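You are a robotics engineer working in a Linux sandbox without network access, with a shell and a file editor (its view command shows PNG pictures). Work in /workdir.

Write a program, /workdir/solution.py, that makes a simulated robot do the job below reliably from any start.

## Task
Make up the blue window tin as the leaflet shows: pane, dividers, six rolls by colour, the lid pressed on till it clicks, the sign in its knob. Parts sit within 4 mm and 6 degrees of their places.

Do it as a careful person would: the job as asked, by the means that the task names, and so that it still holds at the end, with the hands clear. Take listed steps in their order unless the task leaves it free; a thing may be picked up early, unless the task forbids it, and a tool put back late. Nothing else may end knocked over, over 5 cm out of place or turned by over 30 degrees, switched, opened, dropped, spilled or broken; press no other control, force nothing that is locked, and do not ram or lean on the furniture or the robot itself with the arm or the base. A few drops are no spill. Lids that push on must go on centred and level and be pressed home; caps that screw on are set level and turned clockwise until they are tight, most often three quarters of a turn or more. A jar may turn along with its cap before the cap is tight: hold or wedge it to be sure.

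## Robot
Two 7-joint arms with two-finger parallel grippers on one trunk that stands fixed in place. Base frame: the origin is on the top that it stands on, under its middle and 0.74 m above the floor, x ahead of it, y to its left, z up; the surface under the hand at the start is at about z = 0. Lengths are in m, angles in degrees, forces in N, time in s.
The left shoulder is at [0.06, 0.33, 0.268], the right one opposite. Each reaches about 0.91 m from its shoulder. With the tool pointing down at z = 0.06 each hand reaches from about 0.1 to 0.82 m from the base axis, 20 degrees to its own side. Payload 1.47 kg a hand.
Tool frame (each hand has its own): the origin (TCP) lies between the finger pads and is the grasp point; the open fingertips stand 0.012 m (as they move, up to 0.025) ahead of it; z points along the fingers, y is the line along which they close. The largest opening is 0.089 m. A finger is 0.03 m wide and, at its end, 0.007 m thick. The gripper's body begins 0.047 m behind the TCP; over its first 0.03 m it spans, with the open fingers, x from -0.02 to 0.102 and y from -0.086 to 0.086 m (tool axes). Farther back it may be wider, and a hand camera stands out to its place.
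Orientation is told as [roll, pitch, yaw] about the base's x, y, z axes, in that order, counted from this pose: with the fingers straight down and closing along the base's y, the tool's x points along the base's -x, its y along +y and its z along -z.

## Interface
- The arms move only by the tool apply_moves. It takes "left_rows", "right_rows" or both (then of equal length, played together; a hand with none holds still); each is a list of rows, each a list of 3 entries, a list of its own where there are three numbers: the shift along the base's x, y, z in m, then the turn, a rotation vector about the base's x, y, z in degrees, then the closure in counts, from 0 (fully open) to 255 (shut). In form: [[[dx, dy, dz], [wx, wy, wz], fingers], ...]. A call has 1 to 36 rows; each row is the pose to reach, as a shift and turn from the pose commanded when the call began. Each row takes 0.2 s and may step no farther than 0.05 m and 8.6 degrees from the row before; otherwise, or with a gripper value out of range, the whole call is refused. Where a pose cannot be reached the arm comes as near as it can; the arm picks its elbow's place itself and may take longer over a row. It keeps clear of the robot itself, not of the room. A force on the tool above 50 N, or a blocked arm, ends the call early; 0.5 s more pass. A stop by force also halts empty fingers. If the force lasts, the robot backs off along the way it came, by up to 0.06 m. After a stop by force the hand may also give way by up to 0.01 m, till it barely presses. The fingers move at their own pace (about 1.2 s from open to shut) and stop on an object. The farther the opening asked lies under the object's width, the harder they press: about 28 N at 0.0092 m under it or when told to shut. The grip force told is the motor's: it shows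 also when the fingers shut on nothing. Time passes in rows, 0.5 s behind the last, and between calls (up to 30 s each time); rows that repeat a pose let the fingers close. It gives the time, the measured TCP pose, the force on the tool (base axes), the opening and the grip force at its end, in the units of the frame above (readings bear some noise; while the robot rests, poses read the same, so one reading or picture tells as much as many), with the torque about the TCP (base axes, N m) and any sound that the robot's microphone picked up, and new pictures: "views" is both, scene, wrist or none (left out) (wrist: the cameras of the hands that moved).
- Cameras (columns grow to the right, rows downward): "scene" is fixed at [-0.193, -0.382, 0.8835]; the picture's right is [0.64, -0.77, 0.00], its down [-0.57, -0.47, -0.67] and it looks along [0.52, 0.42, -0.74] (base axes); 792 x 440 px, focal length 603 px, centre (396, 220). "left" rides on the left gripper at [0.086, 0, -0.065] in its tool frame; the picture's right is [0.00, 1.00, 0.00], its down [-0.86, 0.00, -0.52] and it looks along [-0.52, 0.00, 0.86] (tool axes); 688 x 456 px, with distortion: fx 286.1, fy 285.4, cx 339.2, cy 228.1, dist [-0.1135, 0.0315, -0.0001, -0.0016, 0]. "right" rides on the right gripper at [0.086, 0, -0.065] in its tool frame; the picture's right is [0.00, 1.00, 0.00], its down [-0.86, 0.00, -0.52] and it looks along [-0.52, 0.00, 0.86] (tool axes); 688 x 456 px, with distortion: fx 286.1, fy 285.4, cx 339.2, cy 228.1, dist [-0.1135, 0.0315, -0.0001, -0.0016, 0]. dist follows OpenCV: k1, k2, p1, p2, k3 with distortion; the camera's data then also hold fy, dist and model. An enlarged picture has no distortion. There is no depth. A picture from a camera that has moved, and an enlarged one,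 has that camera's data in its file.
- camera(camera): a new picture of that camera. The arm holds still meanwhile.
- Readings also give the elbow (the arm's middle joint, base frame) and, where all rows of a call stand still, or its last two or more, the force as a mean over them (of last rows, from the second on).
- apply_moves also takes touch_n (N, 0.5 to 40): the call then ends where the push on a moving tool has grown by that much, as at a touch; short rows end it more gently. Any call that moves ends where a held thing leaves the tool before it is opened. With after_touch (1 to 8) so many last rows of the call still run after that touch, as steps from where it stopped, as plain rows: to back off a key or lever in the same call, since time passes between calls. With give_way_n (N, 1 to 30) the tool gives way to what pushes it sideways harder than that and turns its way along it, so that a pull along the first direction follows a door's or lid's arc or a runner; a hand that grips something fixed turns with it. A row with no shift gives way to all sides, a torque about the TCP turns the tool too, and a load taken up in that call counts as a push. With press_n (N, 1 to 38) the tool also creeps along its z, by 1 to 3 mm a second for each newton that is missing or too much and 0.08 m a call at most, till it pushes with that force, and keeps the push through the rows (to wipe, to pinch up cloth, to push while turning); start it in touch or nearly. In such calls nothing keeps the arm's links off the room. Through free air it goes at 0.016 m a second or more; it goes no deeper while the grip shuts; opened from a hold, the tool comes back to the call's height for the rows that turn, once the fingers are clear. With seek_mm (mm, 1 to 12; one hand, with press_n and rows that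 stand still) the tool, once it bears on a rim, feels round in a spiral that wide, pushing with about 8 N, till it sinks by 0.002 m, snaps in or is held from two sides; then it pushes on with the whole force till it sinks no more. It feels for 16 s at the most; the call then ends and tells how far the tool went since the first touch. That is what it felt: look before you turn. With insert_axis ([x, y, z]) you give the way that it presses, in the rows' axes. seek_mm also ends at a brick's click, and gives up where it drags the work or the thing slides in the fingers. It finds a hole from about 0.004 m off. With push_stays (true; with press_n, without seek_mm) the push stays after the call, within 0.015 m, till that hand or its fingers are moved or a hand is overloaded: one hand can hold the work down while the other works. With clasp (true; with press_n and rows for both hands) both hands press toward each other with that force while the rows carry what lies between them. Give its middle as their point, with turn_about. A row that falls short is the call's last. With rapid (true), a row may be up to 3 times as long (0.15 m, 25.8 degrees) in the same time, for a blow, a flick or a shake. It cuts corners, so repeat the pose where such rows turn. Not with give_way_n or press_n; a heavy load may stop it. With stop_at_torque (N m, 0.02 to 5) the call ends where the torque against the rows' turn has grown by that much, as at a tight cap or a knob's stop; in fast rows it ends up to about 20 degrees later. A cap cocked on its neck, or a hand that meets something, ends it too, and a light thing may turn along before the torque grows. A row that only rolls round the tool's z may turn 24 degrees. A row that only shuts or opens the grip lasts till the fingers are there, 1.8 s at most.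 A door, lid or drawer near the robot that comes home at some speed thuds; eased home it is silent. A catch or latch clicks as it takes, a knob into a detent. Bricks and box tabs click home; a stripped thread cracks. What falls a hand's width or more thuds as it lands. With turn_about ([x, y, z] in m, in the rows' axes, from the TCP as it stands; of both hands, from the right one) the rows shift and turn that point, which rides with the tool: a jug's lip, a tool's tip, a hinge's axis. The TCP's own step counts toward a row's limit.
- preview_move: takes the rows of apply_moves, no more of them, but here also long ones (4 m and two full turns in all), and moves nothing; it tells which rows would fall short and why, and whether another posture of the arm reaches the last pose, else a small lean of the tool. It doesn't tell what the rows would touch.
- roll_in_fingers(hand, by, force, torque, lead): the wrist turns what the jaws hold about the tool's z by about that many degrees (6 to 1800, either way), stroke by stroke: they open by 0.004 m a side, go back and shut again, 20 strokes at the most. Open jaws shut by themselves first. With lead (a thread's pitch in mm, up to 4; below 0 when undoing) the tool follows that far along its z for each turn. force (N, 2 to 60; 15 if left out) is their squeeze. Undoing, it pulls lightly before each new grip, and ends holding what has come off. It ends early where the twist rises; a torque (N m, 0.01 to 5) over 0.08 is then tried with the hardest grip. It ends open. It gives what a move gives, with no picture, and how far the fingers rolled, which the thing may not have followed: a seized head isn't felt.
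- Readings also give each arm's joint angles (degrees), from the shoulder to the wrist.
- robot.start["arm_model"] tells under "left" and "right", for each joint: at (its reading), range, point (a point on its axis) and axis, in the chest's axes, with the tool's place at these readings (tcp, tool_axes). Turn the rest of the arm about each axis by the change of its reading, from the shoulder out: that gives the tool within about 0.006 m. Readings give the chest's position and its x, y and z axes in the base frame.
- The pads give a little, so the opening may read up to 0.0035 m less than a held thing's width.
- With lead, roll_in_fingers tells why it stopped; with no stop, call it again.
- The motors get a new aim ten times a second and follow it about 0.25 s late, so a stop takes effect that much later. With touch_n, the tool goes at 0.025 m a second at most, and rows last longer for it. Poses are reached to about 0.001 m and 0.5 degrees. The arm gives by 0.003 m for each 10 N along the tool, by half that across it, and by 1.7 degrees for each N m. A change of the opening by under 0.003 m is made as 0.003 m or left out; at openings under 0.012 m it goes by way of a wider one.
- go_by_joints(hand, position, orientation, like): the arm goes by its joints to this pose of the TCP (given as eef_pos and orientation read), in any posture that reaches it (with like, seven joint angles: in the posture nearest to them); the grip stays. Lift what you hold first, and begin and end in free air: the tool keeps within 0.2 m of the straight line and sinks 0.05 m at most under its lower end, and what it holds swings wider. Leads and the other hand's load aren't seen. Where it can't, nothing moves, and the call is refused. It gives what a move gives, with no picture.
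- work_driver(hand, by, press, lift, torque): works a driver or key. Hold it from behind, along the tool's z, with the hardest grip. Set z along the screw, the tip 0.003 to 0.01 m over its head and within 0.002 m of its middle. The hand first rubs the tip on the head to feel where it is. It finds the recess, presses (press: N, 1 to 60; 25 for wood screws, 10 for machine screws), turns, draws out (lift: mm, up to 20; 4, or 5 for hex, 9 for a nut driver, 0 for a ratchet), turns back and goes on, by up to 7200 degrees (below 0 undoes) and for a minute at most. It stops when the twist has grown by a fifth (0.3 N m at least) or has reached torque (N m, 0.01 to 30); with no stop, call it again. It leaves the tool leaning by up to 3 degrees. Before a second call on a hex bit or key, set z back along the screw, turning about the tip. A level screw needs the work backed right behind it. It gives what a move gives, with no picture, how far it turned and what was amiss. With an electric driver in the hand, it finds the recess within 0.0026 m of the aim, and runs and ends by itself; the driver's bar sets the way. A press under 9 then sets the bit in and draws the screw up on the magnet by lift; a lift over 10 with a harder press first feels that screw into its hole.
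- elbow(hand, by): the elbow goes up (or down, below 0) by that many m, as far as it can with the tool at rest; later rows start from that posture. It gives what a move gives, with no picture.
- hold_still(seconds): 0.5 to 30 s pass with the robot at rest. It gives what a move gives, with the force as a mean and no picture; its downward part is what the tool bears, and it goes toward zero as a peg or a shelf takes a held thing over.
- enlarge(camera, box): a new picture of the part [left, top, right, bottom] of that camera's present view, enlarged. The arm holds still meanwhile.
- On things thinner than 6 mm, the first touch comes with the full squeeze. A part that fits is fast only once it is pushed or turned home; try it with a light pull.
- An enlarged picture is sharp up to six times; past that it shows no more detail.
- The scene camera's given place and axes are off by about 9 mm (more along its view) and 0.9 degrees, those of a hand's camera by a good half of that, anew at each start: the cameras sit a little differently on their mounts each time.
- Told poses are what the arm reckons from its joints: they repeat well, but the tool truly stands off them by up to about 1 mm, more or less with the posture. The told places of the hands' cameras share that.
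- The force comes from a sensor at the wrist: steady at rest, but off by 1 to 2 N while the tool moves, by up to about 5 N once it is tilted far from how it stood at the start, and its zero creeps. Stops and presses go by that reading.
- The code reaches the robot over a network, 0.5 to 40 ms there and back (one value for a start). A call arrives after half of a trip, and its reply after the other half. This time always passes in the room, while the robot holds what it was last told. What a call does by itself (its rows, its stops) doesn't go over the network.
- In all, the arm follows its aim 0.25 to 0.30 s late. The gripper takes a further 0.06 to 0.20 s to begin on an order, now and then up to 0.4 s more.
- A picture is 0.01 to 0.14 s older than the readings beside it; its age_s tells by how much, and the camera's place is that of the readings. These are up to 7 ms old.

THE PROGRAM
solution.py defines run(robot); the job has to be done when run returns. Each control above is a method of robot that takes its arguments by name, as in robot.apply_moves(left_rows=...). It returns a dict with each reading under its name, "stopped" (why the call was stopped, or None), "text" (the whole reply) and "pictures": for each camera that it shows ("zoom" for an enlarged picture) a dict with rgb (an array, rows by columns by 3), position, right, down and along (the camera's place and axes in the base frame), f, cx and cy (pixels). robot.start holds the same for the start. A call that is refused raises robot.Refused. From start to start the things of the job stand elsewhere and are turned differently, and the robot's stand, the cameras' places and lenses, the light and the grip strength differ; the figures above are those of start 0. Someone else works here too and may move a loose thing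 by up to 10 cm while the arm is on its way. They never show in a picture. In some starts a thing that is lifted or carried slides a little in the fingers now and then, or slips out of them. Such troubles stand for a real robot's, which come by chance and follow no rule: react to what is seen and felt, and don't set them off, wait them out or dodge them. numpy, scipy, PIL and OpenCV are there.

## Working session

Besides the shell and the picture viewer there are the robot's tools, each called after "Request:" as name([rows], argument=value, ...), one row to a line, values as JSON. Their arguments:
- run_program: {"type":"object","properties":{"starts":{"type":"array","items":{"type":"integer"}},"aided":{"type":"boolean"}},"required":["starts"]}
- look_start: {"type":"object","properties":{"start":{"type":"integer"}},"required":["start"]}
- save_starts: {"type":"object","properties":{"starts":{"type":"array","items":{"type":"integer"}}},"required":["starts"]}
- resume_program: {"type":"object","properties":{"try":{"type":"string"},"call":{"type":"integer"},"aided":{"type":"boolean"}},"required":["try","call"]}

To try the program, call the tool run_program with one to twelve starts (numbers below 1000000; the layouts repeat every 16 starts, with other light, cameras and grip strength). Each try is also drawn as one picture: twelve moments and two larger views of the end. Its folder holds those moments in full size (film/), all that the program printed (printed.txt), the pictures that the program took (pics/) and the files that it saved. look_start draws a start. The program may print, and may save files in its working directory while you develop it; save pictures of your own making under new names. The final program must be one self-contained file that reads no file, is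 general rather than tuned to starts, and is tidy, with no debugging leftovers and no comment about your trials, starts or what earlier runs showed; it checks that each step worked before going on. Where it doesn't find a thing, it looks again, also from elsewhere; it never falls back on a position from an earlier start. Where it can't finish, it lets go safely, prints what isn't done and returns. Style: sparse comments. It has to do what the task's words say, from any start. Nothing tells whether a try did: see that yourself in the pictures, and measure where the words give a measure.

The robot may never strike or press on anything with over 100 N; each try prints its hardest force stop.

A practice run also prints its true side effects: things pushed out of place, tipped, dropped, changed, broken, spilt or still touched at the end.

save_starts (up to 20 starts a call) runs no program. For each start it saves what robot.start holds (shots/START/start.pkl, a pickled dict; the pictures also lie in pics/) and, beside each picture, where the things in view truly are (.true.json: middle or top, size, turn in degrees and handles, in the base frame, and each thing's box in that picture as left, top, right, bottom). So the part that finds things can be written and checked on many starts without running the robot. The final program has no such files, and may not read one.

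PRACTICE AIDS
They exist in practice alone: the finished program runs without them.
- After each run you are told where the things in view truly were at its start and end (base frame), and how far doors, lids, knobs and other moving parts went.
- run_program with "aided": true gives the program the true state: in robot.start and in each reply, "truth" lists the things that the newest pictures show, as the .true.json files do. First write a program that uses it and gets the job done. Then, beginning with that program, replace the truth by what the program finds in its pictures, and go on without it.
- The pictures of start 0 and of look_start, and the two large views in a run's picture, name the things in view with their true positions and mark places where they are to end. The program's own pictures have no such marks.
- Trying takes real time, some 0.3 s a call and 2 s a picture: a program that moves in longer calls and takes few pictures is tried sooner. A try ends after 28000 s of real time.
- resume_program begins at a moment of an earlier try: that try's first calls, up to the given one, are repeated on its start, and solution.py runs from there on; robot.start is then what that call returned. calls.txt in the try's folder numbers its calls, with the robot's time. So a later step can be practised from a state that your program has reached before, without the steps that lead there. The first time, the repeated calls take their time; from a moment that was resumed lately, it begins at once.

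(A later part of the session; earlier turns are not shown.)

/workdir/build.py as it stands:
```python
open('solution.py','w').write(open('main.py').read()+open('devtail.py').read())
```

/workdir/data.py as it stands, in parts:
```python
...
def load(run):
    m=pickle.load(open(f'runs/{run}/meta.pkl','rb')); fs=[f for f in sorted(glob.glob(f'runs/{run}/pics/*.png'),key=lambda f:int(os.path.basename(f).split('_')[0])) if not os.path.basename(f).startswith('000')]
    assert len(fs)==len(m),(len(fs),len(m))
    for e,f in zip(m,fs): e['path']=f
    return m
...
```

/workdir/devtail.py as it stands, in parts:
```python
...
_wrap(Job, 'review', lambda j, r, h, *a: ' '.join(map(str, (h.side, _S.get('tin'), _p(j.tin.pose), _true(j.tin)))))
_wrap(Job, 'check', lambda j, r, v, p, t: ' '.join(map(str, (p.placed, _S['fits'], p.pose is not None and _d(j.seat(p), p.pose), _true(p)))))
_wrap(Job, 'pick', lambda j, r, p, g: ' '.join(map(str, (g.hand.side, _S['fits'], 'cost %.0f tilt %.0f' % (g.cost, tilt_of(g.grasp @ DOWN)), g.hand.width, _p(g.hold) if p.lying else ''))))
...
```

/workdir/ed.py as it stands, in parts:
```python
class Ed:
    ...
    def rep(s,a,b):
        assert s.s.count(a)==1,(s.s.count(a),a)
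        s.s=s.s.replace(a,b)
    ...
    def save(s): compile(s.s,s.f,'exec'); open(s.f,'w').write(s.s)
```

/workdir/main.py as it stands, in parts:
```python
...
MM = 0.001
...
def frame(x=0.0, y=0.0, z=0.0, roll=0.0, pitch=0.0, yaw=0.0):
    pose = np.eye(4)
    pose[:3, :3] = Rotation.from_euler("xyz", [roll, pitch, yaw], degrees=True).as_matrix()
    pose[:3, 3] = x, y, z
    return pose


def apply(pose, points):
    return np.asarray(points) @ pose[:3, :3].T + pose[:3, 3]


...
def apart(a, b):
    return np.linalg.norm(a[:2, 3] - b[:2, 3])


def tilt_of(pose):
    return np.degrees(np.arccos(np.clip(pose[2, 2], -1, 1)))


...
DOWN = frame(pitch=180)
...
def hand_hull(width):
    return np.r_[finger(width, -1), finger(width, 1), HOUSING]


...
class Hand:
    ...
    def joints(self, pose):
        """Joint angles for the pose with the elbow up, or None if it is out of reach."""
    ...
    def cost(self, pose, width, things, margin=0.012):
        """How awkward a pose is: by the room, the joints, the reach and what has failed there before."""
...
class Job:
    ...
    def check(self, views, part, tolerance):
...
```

```bash
cd /workdir && grep -h -E "check:(pane|long|short)" runs/022_*/log.txt | cut -c8-150; cat ed.py; cat moved.py
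```

```text
check:pane #123 True [0.76, 0.7] [-0.0 -0.3 -0.7][0.0 -0.0 0.1] vs truth [1.5 0.5 -0.7] tilt 0
check:long_divider #168 True [0.93, 0.93] [0.0 -0.5 0.2][0.0 -0.3 0.2] vs truth [0.1 1.1 0.2] tilt 0
check:short_divider #217 True [1.0, 1.0] [0.0 -0.7 0.2][0.0 -0.4 0.5] vs truth [0.7 -1.5 0.2] tilt 0
check:short_divider #270 True [1.0, 1.0] [0.0 -1.2 -0.3][0.0 -0.3 0.8] vs truth [1.8 -2.1 -0.3] tilt 0
check:pane #106 True [0.74, 0.91] [0.0 0.8 -3.9][0.0 -0.1 -0.0] vs truth [0.7 1.9 -3.9] tilt 0
check:long_divider #146 True [0.96, 0.96] [0.0 -0.2 0.2][0.0 -0.0 0.0] vs truth [-0.2 0.9 0.2] tilt 0
check:short_divider #187 True [1.0, 1.0] [0.0 0.8 0.3][-0.0 0.0 -0.1] vs truth [0.8 0.9 0.3] tilt 0
check:short_divider #230 True [1.0, 1.0] [-0.0 -0.2 -0.4][0.0 0.1 -0.1] vs truth [0.8 0.0 -0.4] tilt 0
check:pane #111 True [0.84, 0.84] [0.0 -0.2 -0.1][0.0 0.1 0.1] vs truth [-0.1 -1.1 -0.1] tilt 0
check:long_divider #153 True [0.96, 0.96] [0.0 -0.0 -0.2][0.0 -0.1 -0.0] vs truth [-0.1 -0.7 -0.2] tilt 0
check:short_divider #195 True [0.99, 0.99] [0.0 -0.0 -0.6][-0.0 0.1 -0.1] vs truth [-0.9 0.2 -0.6] tilt 0
check:short_divider #236 True [1.0, 1.0] [-0.0 -0.3 0.1][0.0 -0.0 0.1] vs truth [-0.8 -0.2 0.1] tilt 0
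check:pane #116 True [0.87, 0.81] [-0.0 -0.6 0.5][-0.0 -0.2 -0.1] vs truth [-0.4 -0.5 0.5] tilt 0
check:long_divider #160 True [0.96, 0.96] [0.0 -0.3 0.5][-0.0 0.2 0.1] vs truth [1.1 -0.7 0.5] tilt 0
check:short_divider #207 True [1.0, 1.0] [-0.0 0.3 0.4][0.0 -0.0 0.0] vs truth [-0.3 0.1 0.4] tilt 0
check:short_divider #252 True [1.0, 1.0] [-0.0 0.3 0.5][-0.0 -0.1 -0.0] vs truth [-0.8 -0.9 0.5] tilt 0
check:pane #106 True [0.85, 0.84] [0.0 -0.6 -0.4][-0.0 0.1 -0.4] vs truth [0.0 0.8 -0.4] tilt 0
check:long_divider #148 True [0.97, 0.97] [0.0 -0.2 -0.2][-0.0 0.1 -0.1] vs truth [0.4 0.8 -0.2] tilt 0
check:short_divider #249 True [0.99, 0.99] [0.0 0.6 0.5][0.0 -0.2 -0.1] vs truth [-0.1 0.2 0.5] tilt 0
check:short_divider #292 True [0.97, 0.97] [0.0 0.0 0.4][-0.0 -0.2 -0.2] vs truth [0.3 0.6 0.4] tilt 0
check:pane #121 True [0.69, 0.65] [0.0 -0.6 -0.8][-0.0 -0.1 -0.0] vs truth [-0.6 -1.0 -0.8] tilt 0
check:long_divider #167 True [0.97, 0.97] [-0.0 -0.5 0.1][-0.0 -0.3 -0.3] vs truth [-0.2 -0.2 0.1] tilt 0
check:short_divider #214 True [1.0, 1.0] [0.0 0.4 -0.4][-0.0 0.1 0.0] vs truth [-0.1 0.2 -0.4] tilt 0
check:short_divider #267 True [1.0, 1.0] [-0.0 -0.4 0.3][0.0 -0.2 -0.1] vs truth [-0.3 -0.4 0.3] tilt 0
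check:pane #108 True [0.77, 0.93] [0.0 1.0 -3.2][0.0 0.0 -0.2] vs truth [1.0 0.8 -3.2] tilt 0
check:long_divider #148 True [0.96, 0.96] [-0.0 -0.2 0.7][-0.0 -0.3 -0.0] vs truth [0.1 -0.4 0.7] tilt 0
check:short_divider #194 True [1.0, 1.0] [-0.0 0.2 0.4][-0.0 0.2 -0.0] vs truth [-0.1 -0.0 0.4] tilt 0
check:short_divider #237 True [1.0, 1.0] [-0.0 -0.4 0.6][-0.0 -0.2 -0.2] vs truth [-1.0 -0.8 0.6] tilt 0
check:pane #101 True [0.66, 0.64] [-0.0 0.4 -0.1][0.0 -0.2 0.0] vs truth [0.5 0.9 -0.1] tilt 0
check:long_divider #139 True [0.95, 0.95] [-0.0 -0.2 0.3][-0.0 0.2 0.0] vs truth [0.5 1.0 0.3] tilt 0
check:short_divider #178 True [0.99, 0.99] [-0.0 -0.3 0.5][0.0 -0.5 0.3] vs truth [1.4 0.6 0.5] tilt 0
check:short_divider #217 True [0.99, 0.99] [-0.0 0.1 0.7][0.0 -0.4 0.2] vs truth [1.0 -0.3 0.6] tilt 0
class Ed:
    def __init__(s,f='/workdir/main.py'): s.f=f; s.s=open(f).read()
    def rep(s,a,b):
        assert s.s.count(a)==1,(s.s.count(a),a)
        s.s=s.s.replace(a,b)
    def between(s,a,z,b):
        assert s.s.count(a)==1,(s.s.count(a),a)
        i=s.s.index(a); k=s.s.index(z,i+len(a)); s.s=s.s[:i]+b+s.s[k:]
    def save(s): compile(s.s,s.f,'exec'); open(s.f,'w').write(s.s)
import sys,glob,pickle,numpy as np
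for r in sorted(sum((glob.glob(f'runs/{a}*') for a in sys.argv[1:]),[])):
    m=pickle.load(open(r+'/meta.pkl','rb')); last={}; o=[]
    for e in m:
        for t in e['truth'] or []:
            n=t['name']
            if n in ('slotted board','blue window tin','roll board','cracker tin leaflet'):
                if n in last and np.linalg.norm(np.subtract(t['centre'],last[n][0]))>.0025: o.append('%s %.0fmm #%d-%d %s;'%(n.split()[-2],1000*np.linalg.norm(np.subtract(t['centre'],last[n][0])),last[n][1],e['n'],last[n][2].split()[0] if last[n][2] else ''))
                last[n]=t['centre'],e['n'],e['tag']
    print(r[-3:],*o)
```

```bash
cd /workdir && python3 - <<'E'
from ed import Ed
e=Ed()
e.rep("""        return sum((max(margin - gap, 0) / 0.006) ** 2 for gap in gaps + near) + 8 * sum(gap < MM for gap in near)""",
"""        touching = 8 * sum(gap < MM for gap in near) + 20 * (gaps[1] < -0.006)
        return sum((max(margin - gap, 0) / 0.006) ** 2 for gap in gaps + near) + touching""")
e.rep("""self.check(views, part, 0.0025 if part is fresh and part.tries < 3 else 0.0032)""",
"""self.check(views, part, *TOLERANCES[max(part.tries // 3, part is not fresh)])""")
e.rep("def check(self, views, part, tolerance):","def check(self, views, part, off, lean):")
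e.rep("apart(pose, seat) < tolerance and error[2, 3] < 0.0035 and tilt_of(error) < 3.5","apart(pose, seat) < off and error[2, 3] < 0.0035 and tilt_of(error) < lean")
e.rep("MEETING = (0.35, 0, 0.3)\n","TOLERANCES = ((0.0025, 2.5), (0.0032, 3.5), (0.004, 5))\nMEETING = (0.35, 0, 0.3)\n")
e.save()
E
cat > t32.py <<'E'
import pickle,numpy as np,main
from main import *
class R: start=pickle.load(open('shots/0/start.pkl','rb'))
for side,p,o in (('right',(0.137,0.122,0.24),(0,0,-82)),('left',(0.176,-0.178,0.24),(0,0,102)),('left',(0.291,-0.239,0.337),(0,0,128)),('right',(0.217,0.209,0.24),(0,15,-104)),('left',(.312,-.259,.234),(0,0,-131)),('left',(.343,-.265,.269),(0,0,-151))):
    h=Hand(R,side); pose=frame(*p,*o)@DOWN
    hull=apply(pose,hand_hull(0.05))
    print(side,p,o,round(np.linalg.norm(hull[:,:2]-h.column*[1,-1],axis=1).min()-0.145,4),h.cost(pose,0.05,[]), h.joints(pose).round())
E
python3 t32.py
```

```text
right (0.137, 0.122, 0.24) (0, 0, -82) -0.0291 67.8575309208815 [ 80.  -2.   0. 118.  -0.  65. -18.]
left (0.176, -0.178, 0.24) (0, 0, 102) -0.023 55.136852205748625 [ 77.   9.   0. 104.   0.  67.  -1.]
left (0.291, -0.239, 0.337) (0, 0, 128) 0.0305 1.5087116365650215 [68. 32.  0. 55.  0. 93. 16.]
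right (0.217, 0.209, 0.24) (0, 15, -104) -0.0095 34.08224894473061 [ 74.   7.   0. 112.   1.  47.  -3.]
left (0.312, -0.259, 0.234) (0, 0, -131) 0.0593 2.271840641791476 [ 67.  36.   0.  66.   0.  78. 116.]
left (0.343, -0.265, 0.269) (0, 0, -151) 0.0966 2.0046487066189704 [65. 43.  0. 48.  0. 89. 94.]
```

```bash
cd /workdir && python3 build.py && cp main.py main_v5.py
```

```text
(no output)
```

Request:
run_program(starts=[343,344,334,335,336,337,338,339], aided=true)

```text
start 343: the program crashed; ended at 193 s after 106 calls; force stops 0; side effects: none; picture: runs/023_start343/film.png
truly, at the start (base frame, m): blue window tin middle [0.28, 0.164, 0.045], turned 166.0 degrees; window pane middle [0.462, 0.511, 0.05], turned -79.0 degrees; long divider middle [0.413, 0.502, 0.036], turned -79.0 degrees; short divider middle [0.321, 0.453, 0.036], turned -79.0 degrees; short divider middle [0.358, 0.522, 0.036], turned -79.0 degrees; yellow sign middle [0.266, 0.474, 0.036], turned -79.0 degrees; white cracker roll middle [0.386, -0.108, 0.057], turned -82.0 degrees; white cracker roll middle [0.464, -0.196, 0.057], turned -42.0 degrees; pink cracker roll middle [0.39, -0.315, 0.025], turned -174.0 degrees; pink cracker roll middle [0.471, -0.027, 0.057], turned -122.0 degrees; green cracker roll middle [0.39, -0.023, 0.057], turned -122.0 degrees; green cracker roll middle [0.468, -0.111, 0.057], turned -82.0 degrees; blue tin lid middle [0.213, -0.113, 0.038], turned -113.0 degrees; cracker tin leaflet middle [0.617, 0.192, 0.133], turned -92.0 degrees; slotted board middle [0.364, 0.492, 0.011], turned -79.0 degrees; roll board middle [0.334, -0.106, 0.004], turned -92.0 degrees
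truly, at the end (base frame, m): blue window tin middle [0.28, 0.164, 0.045], turned 166.0 degrees; window pane middle [0.298, 0.234, 0.046], turned 166.0 degrees; long divider middle [0.413, 0.502, 0.036], turned -79.0 degrees; short divider middle [0.321, 0.453, 0.036], turned -79.0 degrees; short divider middle [0.359, 0.522, 0.036], turned -79.0 degrees; yellow sign middle [0.266, 0.474, 0.036], turned -79.0 degrees; white cracker roll middle [0.386, -0.108, 0.057], turned -82.0 degrees; white cracker roll middle [0.464, -0.196, 0.057], turned -42.0 degrees; pink cracker roll middle [0.39, -0.315, 0.025], turned -174.0 degrees; pink cracker roll middle [0.471, -0.027, 0.057], turned -122.0 degrees; green cracker roll middle [0.39, -0.023, 0.057], turned -122.0 degrees; green cracker roll middle [0.468, -0.111, 0.057], turned -82.0 degrees; blue tin lid middle [0.213, -0.113, 0.038], turned -113.0 degrees; roll board middle [0.334, -0.106, 0.004], turned -92.0 degrees; cracker tin leaflet middle [0.617, 0.192, 0.133], turned -92.0 degrees; slotted board middle [0.364, 0.492, 0.011], turned -79.0 degrees
Traceback (most recent call last):
  File "solution.py", line 1445, in run
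    try: _run(spy)
         ~~~~^^^^^
  File "solution.py", line 1355, in run
    job.work()
    ~~~~~~~~^^
  File "solution.py", line 1346, in work
    self.put(part)
    ~~~~~~~~^^^^^^
  File "solution.py", line 1294, in put
    self.confirm(hand, part)
    ~~~~~~~~~~~~^^^^^^^^^^^^
  File "solution.py", line 1267, in confirm
    self.review(hand, part)
    ~~~~~~~~~~~^^^^^^^^^^^^
  File "solution.py", line 1412, in g
    r = f(self, *a, **k)
  File "solution.py", line 1026, in review
    self.check(views, part, *TOLERANCES[max(part.tries // 3, part is not fresh)])
    ~~~~~~~~~~^^^^^^^^^^^^^^^^^^^^^^^^^^^^^^^^^^^^^^^^^^^^^^^^^^^^^^^^^^^^^^^^^^^
  File "solution.py", line 1413, in g
    if after: _log(label, '#%d' % spy.n, after(self, r, *a))
                                         ~~~~~^^^^^^^^^^^^^
TypeError: <lambda>() takes 5 positional arguments but 6 were given

start 344: the program crashed; ended at 199 s after 111 calls; force stops 0; side effects: none; picture: runs/023_start344/film.png
truly, at the start (base frame, m): blue window tin middle [0.24, -0.13, 0.045], turned 12.0 degrees; window pane middle [0.485, 0.169, 0.05], turned -89.0 degrees; long divider middle [0.435, 0.168, 0.036], turned -89.0 degrees; short divider middle [0.336, 0.137, 0.036], turned -89.0 degrees; short divider middle [0.385, 0.198, 0.036], turned -89.0 degrees; yellow sign middle [0.285, 0.167, 0.036], turned -89.0 degrees; white cracker roll middle [0.432, -0.372, 0.057], turned -79.0 degrees; white cracker roll middle [0.607, -0.449, 0.025], turned -91.0 degrees; pink cracker roll middle [0.433, -0.457, 0.057], turned -39.0 degrees; pink cracker roll middle [0.512, -0.285, 0.057], turned -119.0 degrees; green cracker roll middle [0.43, -0.287, 0.057], turned -119.0 degrees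; green cracker roll middle [0.514, -0.37, 0.057], turned -79.0 degrees; blue tin lid middle [0.3, -0.374, 0.038], turned -89.0 degrees; cracker tin leaflet middle [0.648, -0.041, 0.133], turned -88.0 degrees; roll board middle [0.38, -0.373, 0.004], turned -89.0 degrees; slotted board middle [0.385, 0.168, 0.011], turned -89.0 degrees
truly, at the end (base frame, m): blue window tin middle [0.24, -0.13, 0.045], turned 12.0 degrees; window pane middle [0.255, -0.201, 0.046], turned 12.0 degrees; long divider middle [0.435, 0.169, 0.036], turned -89.0 degrees; short divider middle [0.336, 0.137, 0.036], turned -89.0 degrees; short divider middle [0.385, 0.198, 0.036], turned -89.0 degrees; yellow sign middle [0.285, 0.167, 0.036], turned -89.0 degrees; white cracker roll middle [0.432, -0.372, 0.057], turned -79.0 degrees; white cracker roll middle [0.607, -0.449, 0.025], turned -91.0 degrees; pink cracker roll middle [0.433, -0.457, 0.057], turned -39.0 degrees; pink cracker roll middle [0.512, -0.285, 0.057], turned -119.0 degrees; green cracker roll middle [0.43, -0.287, 0.057], turned -119.0 degrees; green cracker roll middle [0.514, -0.37, 0.057], turned -79.0 degrees; blue tin lid middle [0.3, -0.374, 0.038], turned -89.0 degrees; roll board middle [0.38, -0.373, 0.004], turned -89.0 degrees; slotted board middle [0.385, 0.168, 0.011], turned -89.0 degrees
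Traceback (most recent call last):
  File "solution.py", line 1445, in run
    try: _run(spy)
         ~~~~^^^^^
  File "solution.py", line 1355, in run
    job.work()
    ~~~~~~~~^^
  File "solution.py", line 1346, in work
    self.put(part)
    ~~~~~~~~^^^^^^
  File "solution.py", line 1294, in put
    self.confirm(hand, part)
    ~~~~~~~~~~~~^^^^^^^^^^^^
  File "solution.py", line 1267, in confirm
    self.review(hand, part)
    ~~~~~~~~~~~^^^^^^^^^^^^
  File "solution.py", line 1412, in g
    r = f(self, *a, **k)
  File "solution.py", line 1026, in review
    self.check(views, part, *TOLERANCES[max(part.tries // 3, part is not fresh)])
    ~~~~~~~~~~^^^^^^^^^^^^^^^^^^^^^^^^^^^^^^^^^^^^^^^^^^^^^^^^^^^^^^^^^^^^^^^^^^^
  File "solution.py", line 1413, in g
    if after: _log(label, '#%d' % spy.n, after(self, r, *a))
                                         ~~~~~^^^^^^^^^^^^^
TypeError: <lambda>() takes 5 positional arguments but 6 were given

start 334: the program crashed; ended at 194 s after 114 calls; force stops 0; side effects: none; picture: runs/023_start334/film.png
truly, at the start (base frame, m): blue window tin middle [0.25, 0.144, 0.045], turned -175.0 degrees; window pane middle [0.452, 0.444, 0.05], turned -94.0 degrees; long divider middle [0.402, 0.447, 0.036], turned -94.0 degrees; short divider middle [0.3, 0.424, 0.036], turned -94.0 degrees; short divider middle [0.354, 0.48, 0.036], turned -94.0 degrees; yellow sign middle [0.252, 0.457, 0.036], turned -94.0 degrees; white cracker roll middle [0.394, -0.136, 0.057], turned -79.0 degrees; white cracker roll middle [0.477, -0.22, 0.057], turned -39.0 degrees; pink cracker roll middle [0.395, -0.221, 0.057], turned -39.0 degrees; pink cracker roll middle [0.475, -0.05, 0.057], turned -119.0 degrees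; green cracker roll middle [0.393, -0.051, 0.057], turned -119.0 degrees; green cracker roll middle [0.476, -0.135, 0.057], turned -79.0 degrees; blue tin lid middle [0.216, -0.148, 0.038], turned 173.0 degrees; roll board middle [0.342, -0.137, 0.004], turned -89.0 degrees; cracker tin leaflet middle [0.612, 0.185, 0.133], turned -90.0 degrees; slotted board middle [0.352, 0.451, 0.011], turned -94.0 degrees
truly, at the end (base frame, m): blue window tin middle [0.25, 0.144, 0.045], turned -175.0 degrees; window pane middle [0.244, 0.217, 0.046], turned -175.0 degrees; long divider middle [0.402, 0.447, 0.036], turned -94.0 degrees; short divider middle [0.3, 0.424, 0.036], turned -94.0 degrees; short divider middle [0.354, 0.48, 0.036], turned -94.0 degrees; yellow sign middle [0.252, 0.457, 0.036], turned -94.0 degrees; white cracker roll middle [0.394, -0.136, 0.057], turned -79.0 degrees; white cracker roll middle [0.477, -0.22, 0.057], turned -39.0 degrees; pink cracker roll middle [0.395, -0.221, 0.057], turned -39.0 degrees; pink cracker roll middle [0.475, -0.05, 0.057], turned -119.0 degrees; green cracker roll middle [0.393, -0.051, 0.057], turned -119.0 degrees; green cracker roll middle [0.476, -0.135, 0.057], turned -79.0 degrees; blue tin lid middle [0.216, -0.148, 0.038], turned 173.0 degrees; roll board middle [0.342, -0.137, 0.004], turned -89.0 degrees; slotted board middle [0.352, 0.451, 0.011], turned -94.0 degrees; cracker tin leaflet middle [0.612, 0.185, 0.133], turned -90.0 degrees
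Traceback (most recent call last):
  File "solution.py", line 1445, in run
    try: _run(spy)
         ~~~~^^^^^
  File "solution.py", line 1355, in run
    job.work()
    ~~~~~~~~^^
  File "solution.py", line 1346, in work
    self.put(part)
    ~~~~~~~~^^^^^^
  File "solution.py", line 1294, in put
    self.confirm(hand, part)
    ~~~~~~~~~~~~^^^^^^^^^^^^
  File "solution.py", line 1267, in confirm
    self.review(hand, part)
    ~~~~~~~~~~~^^^^^^^^^^^^
  File "solution.py", line 1412, in g
    r = f(self, *a, **k)
  File "solution.py", line 1026, in review
    self.check(views, part, *TOLERANCES[max(part.tries // 3, part is not fresh)])
    ~~~~~~~~~~^^^^^^^^^^^^^^^^^^^^^^^^^^^^^^^^^^^^^^^^^^^^^^^^^^^^^^^^^^^^^^^^^^^
  File "solution.py", line 1413, in g
    if after: _log(label, '#%d' % spy.n, after(self, r, *a))
                                         ~~~~~^^^^^^^^^^^^^
TypeError: <lambda>() takes 5 positional arguments but 6 were given

start 335: the program crashed; ended at 290 s after 166 calls; force stops 0; side effects: none; picture: runs/023_start335/film.png
truly, at the start (base frame, m): blue window tin middle [0.269, 0.061, 0.045], turned -170.0 degrees; window pane middle [0.494, 0.342, 0.05], turned -82.0 degrees; long divider middle [0.445, 0.334, 0.036], turned -82.0 degrees; short divider middle [0.35, 0.29, 0.036], turned -82.0 degrees; short divider middle [0.391, 0.357, 0.036], turned -82.0 degrees; yellow sign middle [0.296, 0.312, 0.036], turned -82.0 degrees; white cracker roll middle [0.433, -0.271, 0.057], turned -80.0 degrees; white cracker roll middle [0.544, -0.379, 0.057], turned -52.0 degrees; pink cracker roll middle [0.433, -0.356, 0.057], turned -40.0 degrees; pink cracker roll middle [0.509, -0.07, 0.025], turned 1.0 degrees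; green cracker roll middle [0.438, -0.199, 0.057], turned -175.0 degrees; green cracker roll middle [0.515, -0.27, 0.057], turned -80.0 degrees; blue tin lid middle [0.301, -0.271, 0.038], turned -90.0 degrees; roll board middle [0.381, -0.271, 0.004], turned -90.0 degrees; cracker tin leaflet middle [0.65, 0.04, 0.133], turned -90.0 degrees; slotted board middle [0.395, 0.327, 0.011], turned -82.0 degrees
truly, at the end (base frame, m): blue window tin middle [0.269, 0.061, 0.045], turned -170.0 degrees; window pane middle [0.256, 0.132, 0.046], turned 10.0 degrees; long divider middle [0.445, 0.335, 0.036], turned -81.0 degrees; short divider middle [0.35, 0.29, 0.036], turned -81.0 degrees; short divider middle [0.391, 0.357, 0.036], turned -81.0 degrees; yellow sign middle [0.296, 0.312, 0.036], turned -81.0 degrees; white cracker roll middle [0.433, -0.271, 0.057], turned -80.0 degrees; white cracker roll middle [0.544, -0.379, 0.057], turned -52.0 degrees; pink cracker roll middle [0.433, -0.356, 0.057], turned -40.0 degrees; pink cracker roll middle [0.509, -0.07, 0.025], turned 1.0 degrees; green cracker roll middle [0.438, -0.199, 0.057], turned -175.0 degrees; green cracker roll middle [0.515, -0.27, 0.057], turned -80.0 degrees; blue tin lid middle [0.301, -0.271, 0.038], turned -90.0 degrees; slotted board middle [0.395, 0.327, 0.011], turned -81.0 degrees; roll board middle [0.381, -0.271, 0.004], turned -90.0 degrees
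Trying again: the pane is not in the fingers.
Traceback (most recent call last):
  File "solution.py", line 1445, in run
    try: _run(spy)
         ~~~~^^^^^
  File "solution.py", line 1355, in run
    job.work()
    ~~~~~~~~^^
  File "solution.py", line 1346, in work
    self.put(part)
    ~~~~~~~~^^^^^^
  File "solution.py", line 1294, in put
    self.confirm(hand, part)
    ~~~~~~~~~~~~^^^^^^^^^^^^
  File "solution.py", line 1267, in confirm
    self.review(hand, part)
    ~~~~~~~~~~~^^^^^^^^^^^^
  File "solution.py", line 1412, in g
    r = f(self, *a, **k)
  File "solution.py", line 1026, in review
    self.check(views, part, *TOLERANCES[max(part.tries // 3, part is not fresh)])
    ~~~~~~~~~~^^^^^^^^^^^^^^^^^^^^^^^^^^^^^^^^^^^^^^^^^^^^^^^^^^^^^^^^^^^^^^^^^^^
  File "solution.py", line 1413, in g
    if after: _log(label, '#%d' % spy.n, after(self, r, *a))
                                         ~~~~~^^^^^^^^^^^^^
TypeError: <lambda>() takes 5 positional arguments but 6 were given

start 336: the program crashed; ended at 188 s after 106 calls; force stops 0; side effects: none; picture: runs/023_start336/film.png
truly, at the start (base frame, m): blue window tin middle [0.314, 0.148, 0.045], turned 152.0 degrees; window pane middle [0.493, 0.438, 0.05], turned -92.0 degrees; long divider middle [0.443, 0.44, 0.036], turned -92.0 degrees; short divider middle [0.342, 0.415, 0.036], turned -92.0 degrees; short divider middle [0.394, 0.473, 0.036], turned -92.0 degrees; yellow sign middle [0.293, 0.447, 0.036], turned -92.0 degrees; white cracker roll middle [0.386, -0.199, 0.057], turned 97.0 degrees; white cracker roll middle [0.458, -0.265, 0.057], turned 120.0 degrees; pink cracker roll middle [0.356, -0.355, 0.025], turned 174.0 degrees; pink cracker roll middle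 [0.471, -0.074, 0.057], turned -126.0 degrees; green cracker roll middle [0.379, -0.058, 0.057], turned 79.0 degrees; green cracker roll middle [0.462, -0.158, 0.057], turned -86.0 degrees; blue tin lid middle [0.209, -0.136, 0.038], turned 88.0 degrees; cracker tin leaflet middle [0.628, 0.136, 0.133], turned -96.0 degrees; slotted board middle [0.393, 0.443, 0.011], turned -92.0 degrees; roll board middle [0.329, -0.145, 0.004], turned -96.0 degrees
truly, at the end (base frame, m): blue window tin middle [0.313, 0.148, 0.045], turned 152.0 degrees; window pane middle [0.347, 0.213, 0.046], turned 152.0 degrees; long divider middle [0.443, 0.44, 0.036], turned -92.0 degrees; short divider middle [0.342, 0.415, 0.036], turned -92.0 degrees; short divider middle [0.394, 0.473, 0.036], turned -92.0 degrees; yellow sign middle [0.293, 0.447, 0.036], turned -92.0 degrees; white cracker roll middle [0.386, -0.199, 0.057], turned 97.0 degrees; white cracker roll middle [0.458, -0.265, 0.057], turned 120.0 degrees; pink cracker roll middle [0.356, -0.355, 0.025], turned 174.0 degrees; pink cracker roll middle [0.471, -0.074, 0.057], turned -126.0 degrees; green cracker roll middle [0.379, -0.058, 0.057], turned 79.0 degrees; green cracker roll middle [0.462, -0.158, 0.057], turned -86.0 degrees; blue tin lid middle [0.209, -0.136, 0.038], turned 88.0 degrees; roll board middle [0.329, -0.145, 0.004], turned -96.0 degrees; cracker tin leaflet middle [0.628, 0.136, 0.133], turned -96.0 degrees; slotted board middle [0.393, 0.443, 0.011], turned -92.0 degrees
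Traceback (most recent call last):
  File "solution.py", line 1445, in run
    try: _run(spy)
         ~~~~^^^^^
  File "solution.py", line 1355, in run
    job.work()
    ~~~~~~~~^^
  File "solution.py", line 1346, in work
    self.put(part)
    ~~~~~~~~^^^^^^
  File "solution.py", line 1294, in put
    self.confirm(hand, part)
    ~~~~~~~~~~~~^^^^^^^^^^^^
  File "solution.py", line 1267, in confirm
    self.review(hand, part)
    ~~~~~~~~~~~^^^^^^^^^^^^
  File "solution.py", line 1412, in g
    r = f(self, *a, **k)
  File "solution.py", line 1026, in review
    self.check(views, part, *TOLERANCES[max(part.tries // 3, part is not fresh)])
    ~~~~~~~~~~^^^^^^^^^^^^^^^^^^^^^^^^^^^^^^^^^^^^^^^^^^^^^^^^^^^^^^^^^^^^^^^^^^^
  File "solution.py", line 1413, in g
    if after: _log(label, '#%d' % spy.n, after(self, r, *a))
                                         ~~~~~^^^^^^^^^^^^^
TypeError: <lambda>() takes 5 positional arguments but 6 were given

start 337: the program crashed; ended at 189 s after 110 calls; force stops 0; side effects: none; picture: runs/023_start337/film.png
truly, at the start (base frame, m): blue window tin middle [0.264, 0.015, 0.045], turned 14.0 degrees; window pane middle [0.479, 0.307, 0.05], turned -84.0 degrees; long divider middle [0.429, 0.302, 0.036], turned -84.0 degrees; short divider middle [0.333, 0.261, 0.036], turned -84.0 degrees; short divider middle [0.376, 0.326, 0.036], turned -84.0 degrees; yellow sign middle [0.28, 0.286, 0.036], turned -84.0 degrees; white cracker roll middle [0.422, -0.288, 0.057], turned -80.0 degrees; white cracker roll middle [0.528, -0.405, 0.057], turned -15.0 degrees; pink cracker roll middle [0.441, -0.407, 0.057], turned 144.0 degrees; pink cracker roll middle [0.504, -0.203, 0.057], turned -120.0 degrees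; green cracker roll middle [0.422, -0.203, 0.057], turned -120.0 degrees; green cracker roll middle [0.504, -0.288, 0.057], turned -80.0 degrees; blue tin lid middle [0.29, -0.288, 0.038], turned -90.0 degrees; roll board middle [0.37, -0.288, 0.004], turned -90.0 degrees; cracker tin leaflet middle [0.637, 0.026, 0.133], turned -89.0 degrees; slotted board middle [0.38, 0.296, 0.011], turned -84.0 degrees
truly, at the end (base frame, m): blue window tin middle [0.263, 0.015, 0.045], turned 13.0 degrees; window pane middle [0.279, -0.057, 0.046], turned 14.0 degrees; long divider middle [0.429, 0.301, 0.036], turned -84.0 degrees; short divider middle [0.333, 0.261, 0.036], turned -84.0 degrees; short divider middle [0.376, 0.326, 0.036], turned -84.0 degrees; yellow sign middle [0.28, 0.286, 0.036], turned -84.0 degrees; white cracker roll middle [0.422, -0.288, 0.057], turned -80.0 degrees; white cracker roll middle [0.528, -0.405, 0.057], turned -15.0 degrees; pink cracker roll middle [0.441, -0.407, 0.057], turned 144.0 degrees; pink cracker roll middle [0.504, -0.203, 0.057], turned -120.0 degrees; green cracker roll middle [0.422, -0.203, 0.057], turned -120.0 degrees; green cracker roll middle [0.504, -0.288, 0.057], turned -80.0 degrees; blue tin lid middle [0.29, -0.288, 0.038], turned -90.0 degrees; slotted board middle [0.379, 0.296, 0.011], turned -84.0 degrees; roll board middle [0.37, -0.288, 0.004], turned -90.0 degrees
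Traceback (most recent call last):
  File "solution.py", line 1445, in run
    try: _run(spy)
         ~~~~^^^^^
  File "solution.py", line 1355, in run
    job.work()
    ~~~~~~~~^^
  File "solution.py", line 1346, in work
    self.put(part)
    ~~~~~~~~^^^^^^
  File "solution.py", line 1294, in put
    self.confirm(hand, part)
    ~~~~~~~~~~~~^^^^^^^^^^^^
  File "solution.py", line 1267, in confirm
    self.review(hand, part)
    ~~~~~~~~~~~^^^^^^^^^^^^
  File "solution.py", line 1412, in g
    r = f(self, *a, **k)
  File "solution.py", line 1026, in review
    self.check(views, part, *TOLERANCES[max(part.tries // 3, part is not fresh)])
    ~~~~~~~~~~^^^^^^^^^^^^^^^^^^^^^^^^^^^^^^^^^^^^^^^^^^^^^^^^^^^^^^^^^^^^^^^^^^^
  File "solution.py", line 1413, in g
    if after: _log(label, '#%d' % spy.n, after(self, r, *a))
                                         ~~~~~^^^^^^^^^^^^^
TypeError: <lambda>() takes 5 positional arguments but 6 were given

start 338: the program crashed; ended at 210 s after 125 calls; force stops 0; side effects: none; picture: runs/023_start338/film.png
truly, at the start (base frame, m): blue window tin middle [0.214, 0.095, 0.045], turned 8.0 degrees; window pane middle [0.422, 0.351, 0.05], turned -92.0 degrees; long divider middle [0.372, 0.354, 0.036], turned -92.0 degrees; short divider middle [0.271, 0.328, 0.036], turned -92.0 degrees; short divider middle [0.323, 0.386, 0.036], turned -92.0 degrees; yellow sign middle [0.222, 0.36, 0.036], turned -92.0 degrees; white cracker roll middle [0.398, -0.251, 0.057], turned -78.0 degrees; white cracker roll middle [0.484, -0.332, 0.057], turned -38.0 degrees; pink cracker roll middle [0.402, -0.336, 0.057], turned -38.0 degrees; pink cracker roll middle [0.477, -0.162, 0.057], turned -118.0 degrees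; green cracker roll middle [0.395, -0.166, 0.057], turned -118.0 degrees; green cracker roll middle [0.48, -0.247, 0.057], turned -78.0 degrees; blue tin lid middle [0.238, -0.22, 0.037], turned 90.0 degrees; roll board middle [0.346, -0.253, 0.004], turned -88.0 degrees; cracker tin leaflet middle [0.61, 0.082, 0.133], turned -86.0 degrees; slotted board middle [0.322, 0.356, 0.011], turned -92.0 degrees
truly, at the end (base frame, m): blue window tin middle [0.214, 0.095, 0.045], turned 8.0 degrees; window pane middle [0.225, 0.023, 0.046], turned -172.0 degrees; long divider middle [0.372, 0.354, 0.036], turned -92.0 degrees; short divider middle [0.27, 0.328, 0.036], turned -92.0 degrees; short divider middle [0.323, 0.386, 0.036], turned -92.0 degrees; yellow sign middle [0.222, 0.36, 0.036], turned -92.0 degrees; white cracker roll middle [0.398, -0.251, 0.057], turned -78.0 degrees; white cracker roll middle [0.484, -0.332, 0.057], turned -38.0 degrees; pink cracker roll middle [0.402, -0.336, 0.057], turned -38.0 degrees; pink cracker roll middle [0.477, -0.162, 0.057], turned -118.0 degrees; green cracker roll middle [0.395, -0.166, 0.057], turned -118.0 degrees; green cracker roll middle [0.48, -0.247, 0.057], turned -78.0 degrees; blue tin lid middle [0.238, -0.22, 0.037], turned 90.0 degrees; slotted board middle [0.322, 0.356, 0.011], turned -92.0 degrees; roll board middle [0.346, -0.253, 0.004], turned -88.0 degrees
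Traceback (most recent call last):
  File "solution.py", line 1445, in run
    try: _run(spy)
         ~~~~^^^^^
  File "solution.py", line 1355, in run
    job.work()
    ~~~~~~~~^^
  File "solution.py", line 1346, in work
    self.put(part)
    ~~~~~~~~^^^^^^
  File "solution.py", line 1294, in put
    self.confirm(hand, part)
    ~~~~~~~~~~~~^^^^^^^^^^^^
  File "solution.py", line 1267, in confirm
    self.review(hand, part)
    ~~~~~~~~~~~^^^^^^^^^^^^
  File "solution.py", line 1412, in g
    r = f(self, *a, **k)
  File "solution.py", line 1026, in review
    self.check(views, part, *TOLERANCES[max(part.tries // 3, part is not fresh)])
    ~~~~~~~~~~^^^^^^^^^^^^^^^^^^^^^^^^^^^^^^^^^^^^^^^^^^^^^^^^^^^^^^^^^^^^^^^^^^^
  File "solution.py", line 1413, in g
    if after: _log(label, '#%d' % spy.n, after(self, r, *a))
                                         ~~~~~^^^^^^^^^^^^^
TypeError: <lambda>() takes 5 positional arguments but 6 were given

start 339: the program crashed; ended at 206 s after 124 calls; force stops 0; side effects: none; picture: runs/023_start339/film.png
truly, at the start (base frame, m): blue window tin middle [0.225, 0.0, 0.045], turned -155.0 degrees; window pane middle [0.433, 0.293, 0.05], turned -85.0 degrees; long divider middle [0.384, 0.288, 0.036], turned -85.0 degrees; short divider middle [0.287, 0.249, 0.036], turned -85.0 degrees; short divider middle [0.331, 0.313, 0.036], turned -85.0 degrees; yellow sign middle [0.234, 0.274, 0.036], turned -85.0 degrees; white cracker roll middle [0.41, -0.309, 0.057], turned -65.0 degrees; white cracker roll middle [0.512, -0.37, 0.057], turned -25.0 degrees; pink cracker roll middle [0.432, -0.391, 0.057], turned -25.0 degrees; pink cracker roll middle [0.496, -0.099, 0.049], turned 6.0 degrees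; green cracker roll middle [0.388, -0.227, 0.057], turned -105.0 degrees; green cracker roll middle [0.489, -0.287, 0.057], turned -65.0 degrees; blue tin lid middle [0.283, -0.343, 0.038], turned -75.0 degrees; roll board middle [0.36, -0.322, 0.004], turned -75.0 degrees; cracker tin leaflet middle [0.612, 0.076, 0.133], turned -83.0 degrees; slotted board middle [0.334, 0.283, 0.011], turned -85.0 degrees
truly, at the end (base frame, m): blue window tin middle [0.225, -0.001, 0.045], turned -155.0 degrees; window pane middle [0.194, 0.065, 0.046], turned 25.0 degrees; long divider middle [0.384, 0.288, 0.036], turned -85.0 degrees; short divider middle [0.287, 0.249, 0.036], turned -85.0 degrees; short divider middle [0.331, 0.313, 0.036], turned -85.0 degrees; yellow sign middle [0.234, 0.274, 0.036], turned -85.0 degrees; white cracker roll middle [0.41, -0.309, 0.057], turned -65.0 degrees; white cracker roll middle [0.512, -0.37, 0.057], turned -25.0 degrees; pink cracker roll middle [0.432, -0.391, 0.057], turned -25.0 degrees; pink cracker roll middle [0.496, -0.099, 0.049], turned 6.0 degrees; green cracker roll middle [0.388, -0.227, 0.057], turned -105.0 degrees; green cracker roll middle [0.489, -0.287, 0.057], turned -65.0 degrees; blue tin lid middle [0.283, -0.343, 0.038], turned -75.0 degrees; roll board middle [0.36, -0.322, 0.004], turned -75.0 degrees; slotted board middle [0.334, 0.283, 0.011], turned -85.0 degrees
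Traceback (most recent call last):
  File "solution.py", line 1445, in run
    try: _run(spy)
         ~~~~^^^^^
  File "solution.py", line 1355, in run
    job.work()
    ~~~~~~~~^^
  File "solution.py", line 1346, in work
    self.put(part)
    ~~~~~~~~^^^^^^
  File "solution.py", line 1294, in put
    self.confirm(hand, part)
    ~~~~~~~~~~~~^^^^^^^^^^^^
  File "solution.py", line 1267, in confirm
    self.review(hand, part)
    ~~~~~~~~~~~^^^^^^^^^^^^
  File "solution.py", line 1412, in g
    r = f(self, *a, **k)
  File "solution.py", line 1026, in review
    self.check(views, part, *TOLERANCES[max(part.tries // 3, part is not fresh)])
    ~~~~~~~~~~^^^^^^^^^^^^^^^^^^^^^^^^^^^^^^^^^^^^^^^^^^^^^^^^^^^^^^^^^^^^^^^^^^^
  File "solution.py", line 1413, in g
    if after: _log(label, '#%d' % spy.n, after(self, r, *a))
                                         ~~~~~^^^^^^^^^^^^^
TypeError: <lambda>() takes 5 positional arguments but 6 were given
```

```bash
cd /workdir && sed -i "s/lambda j, r, v, p, t: /lambda j, r, v, p, *t: /" devtail.py && python3 build.py && rm -rf runs/023_*/pics && grep -c "v, p, \*t" solution.py
```

```text
1
```

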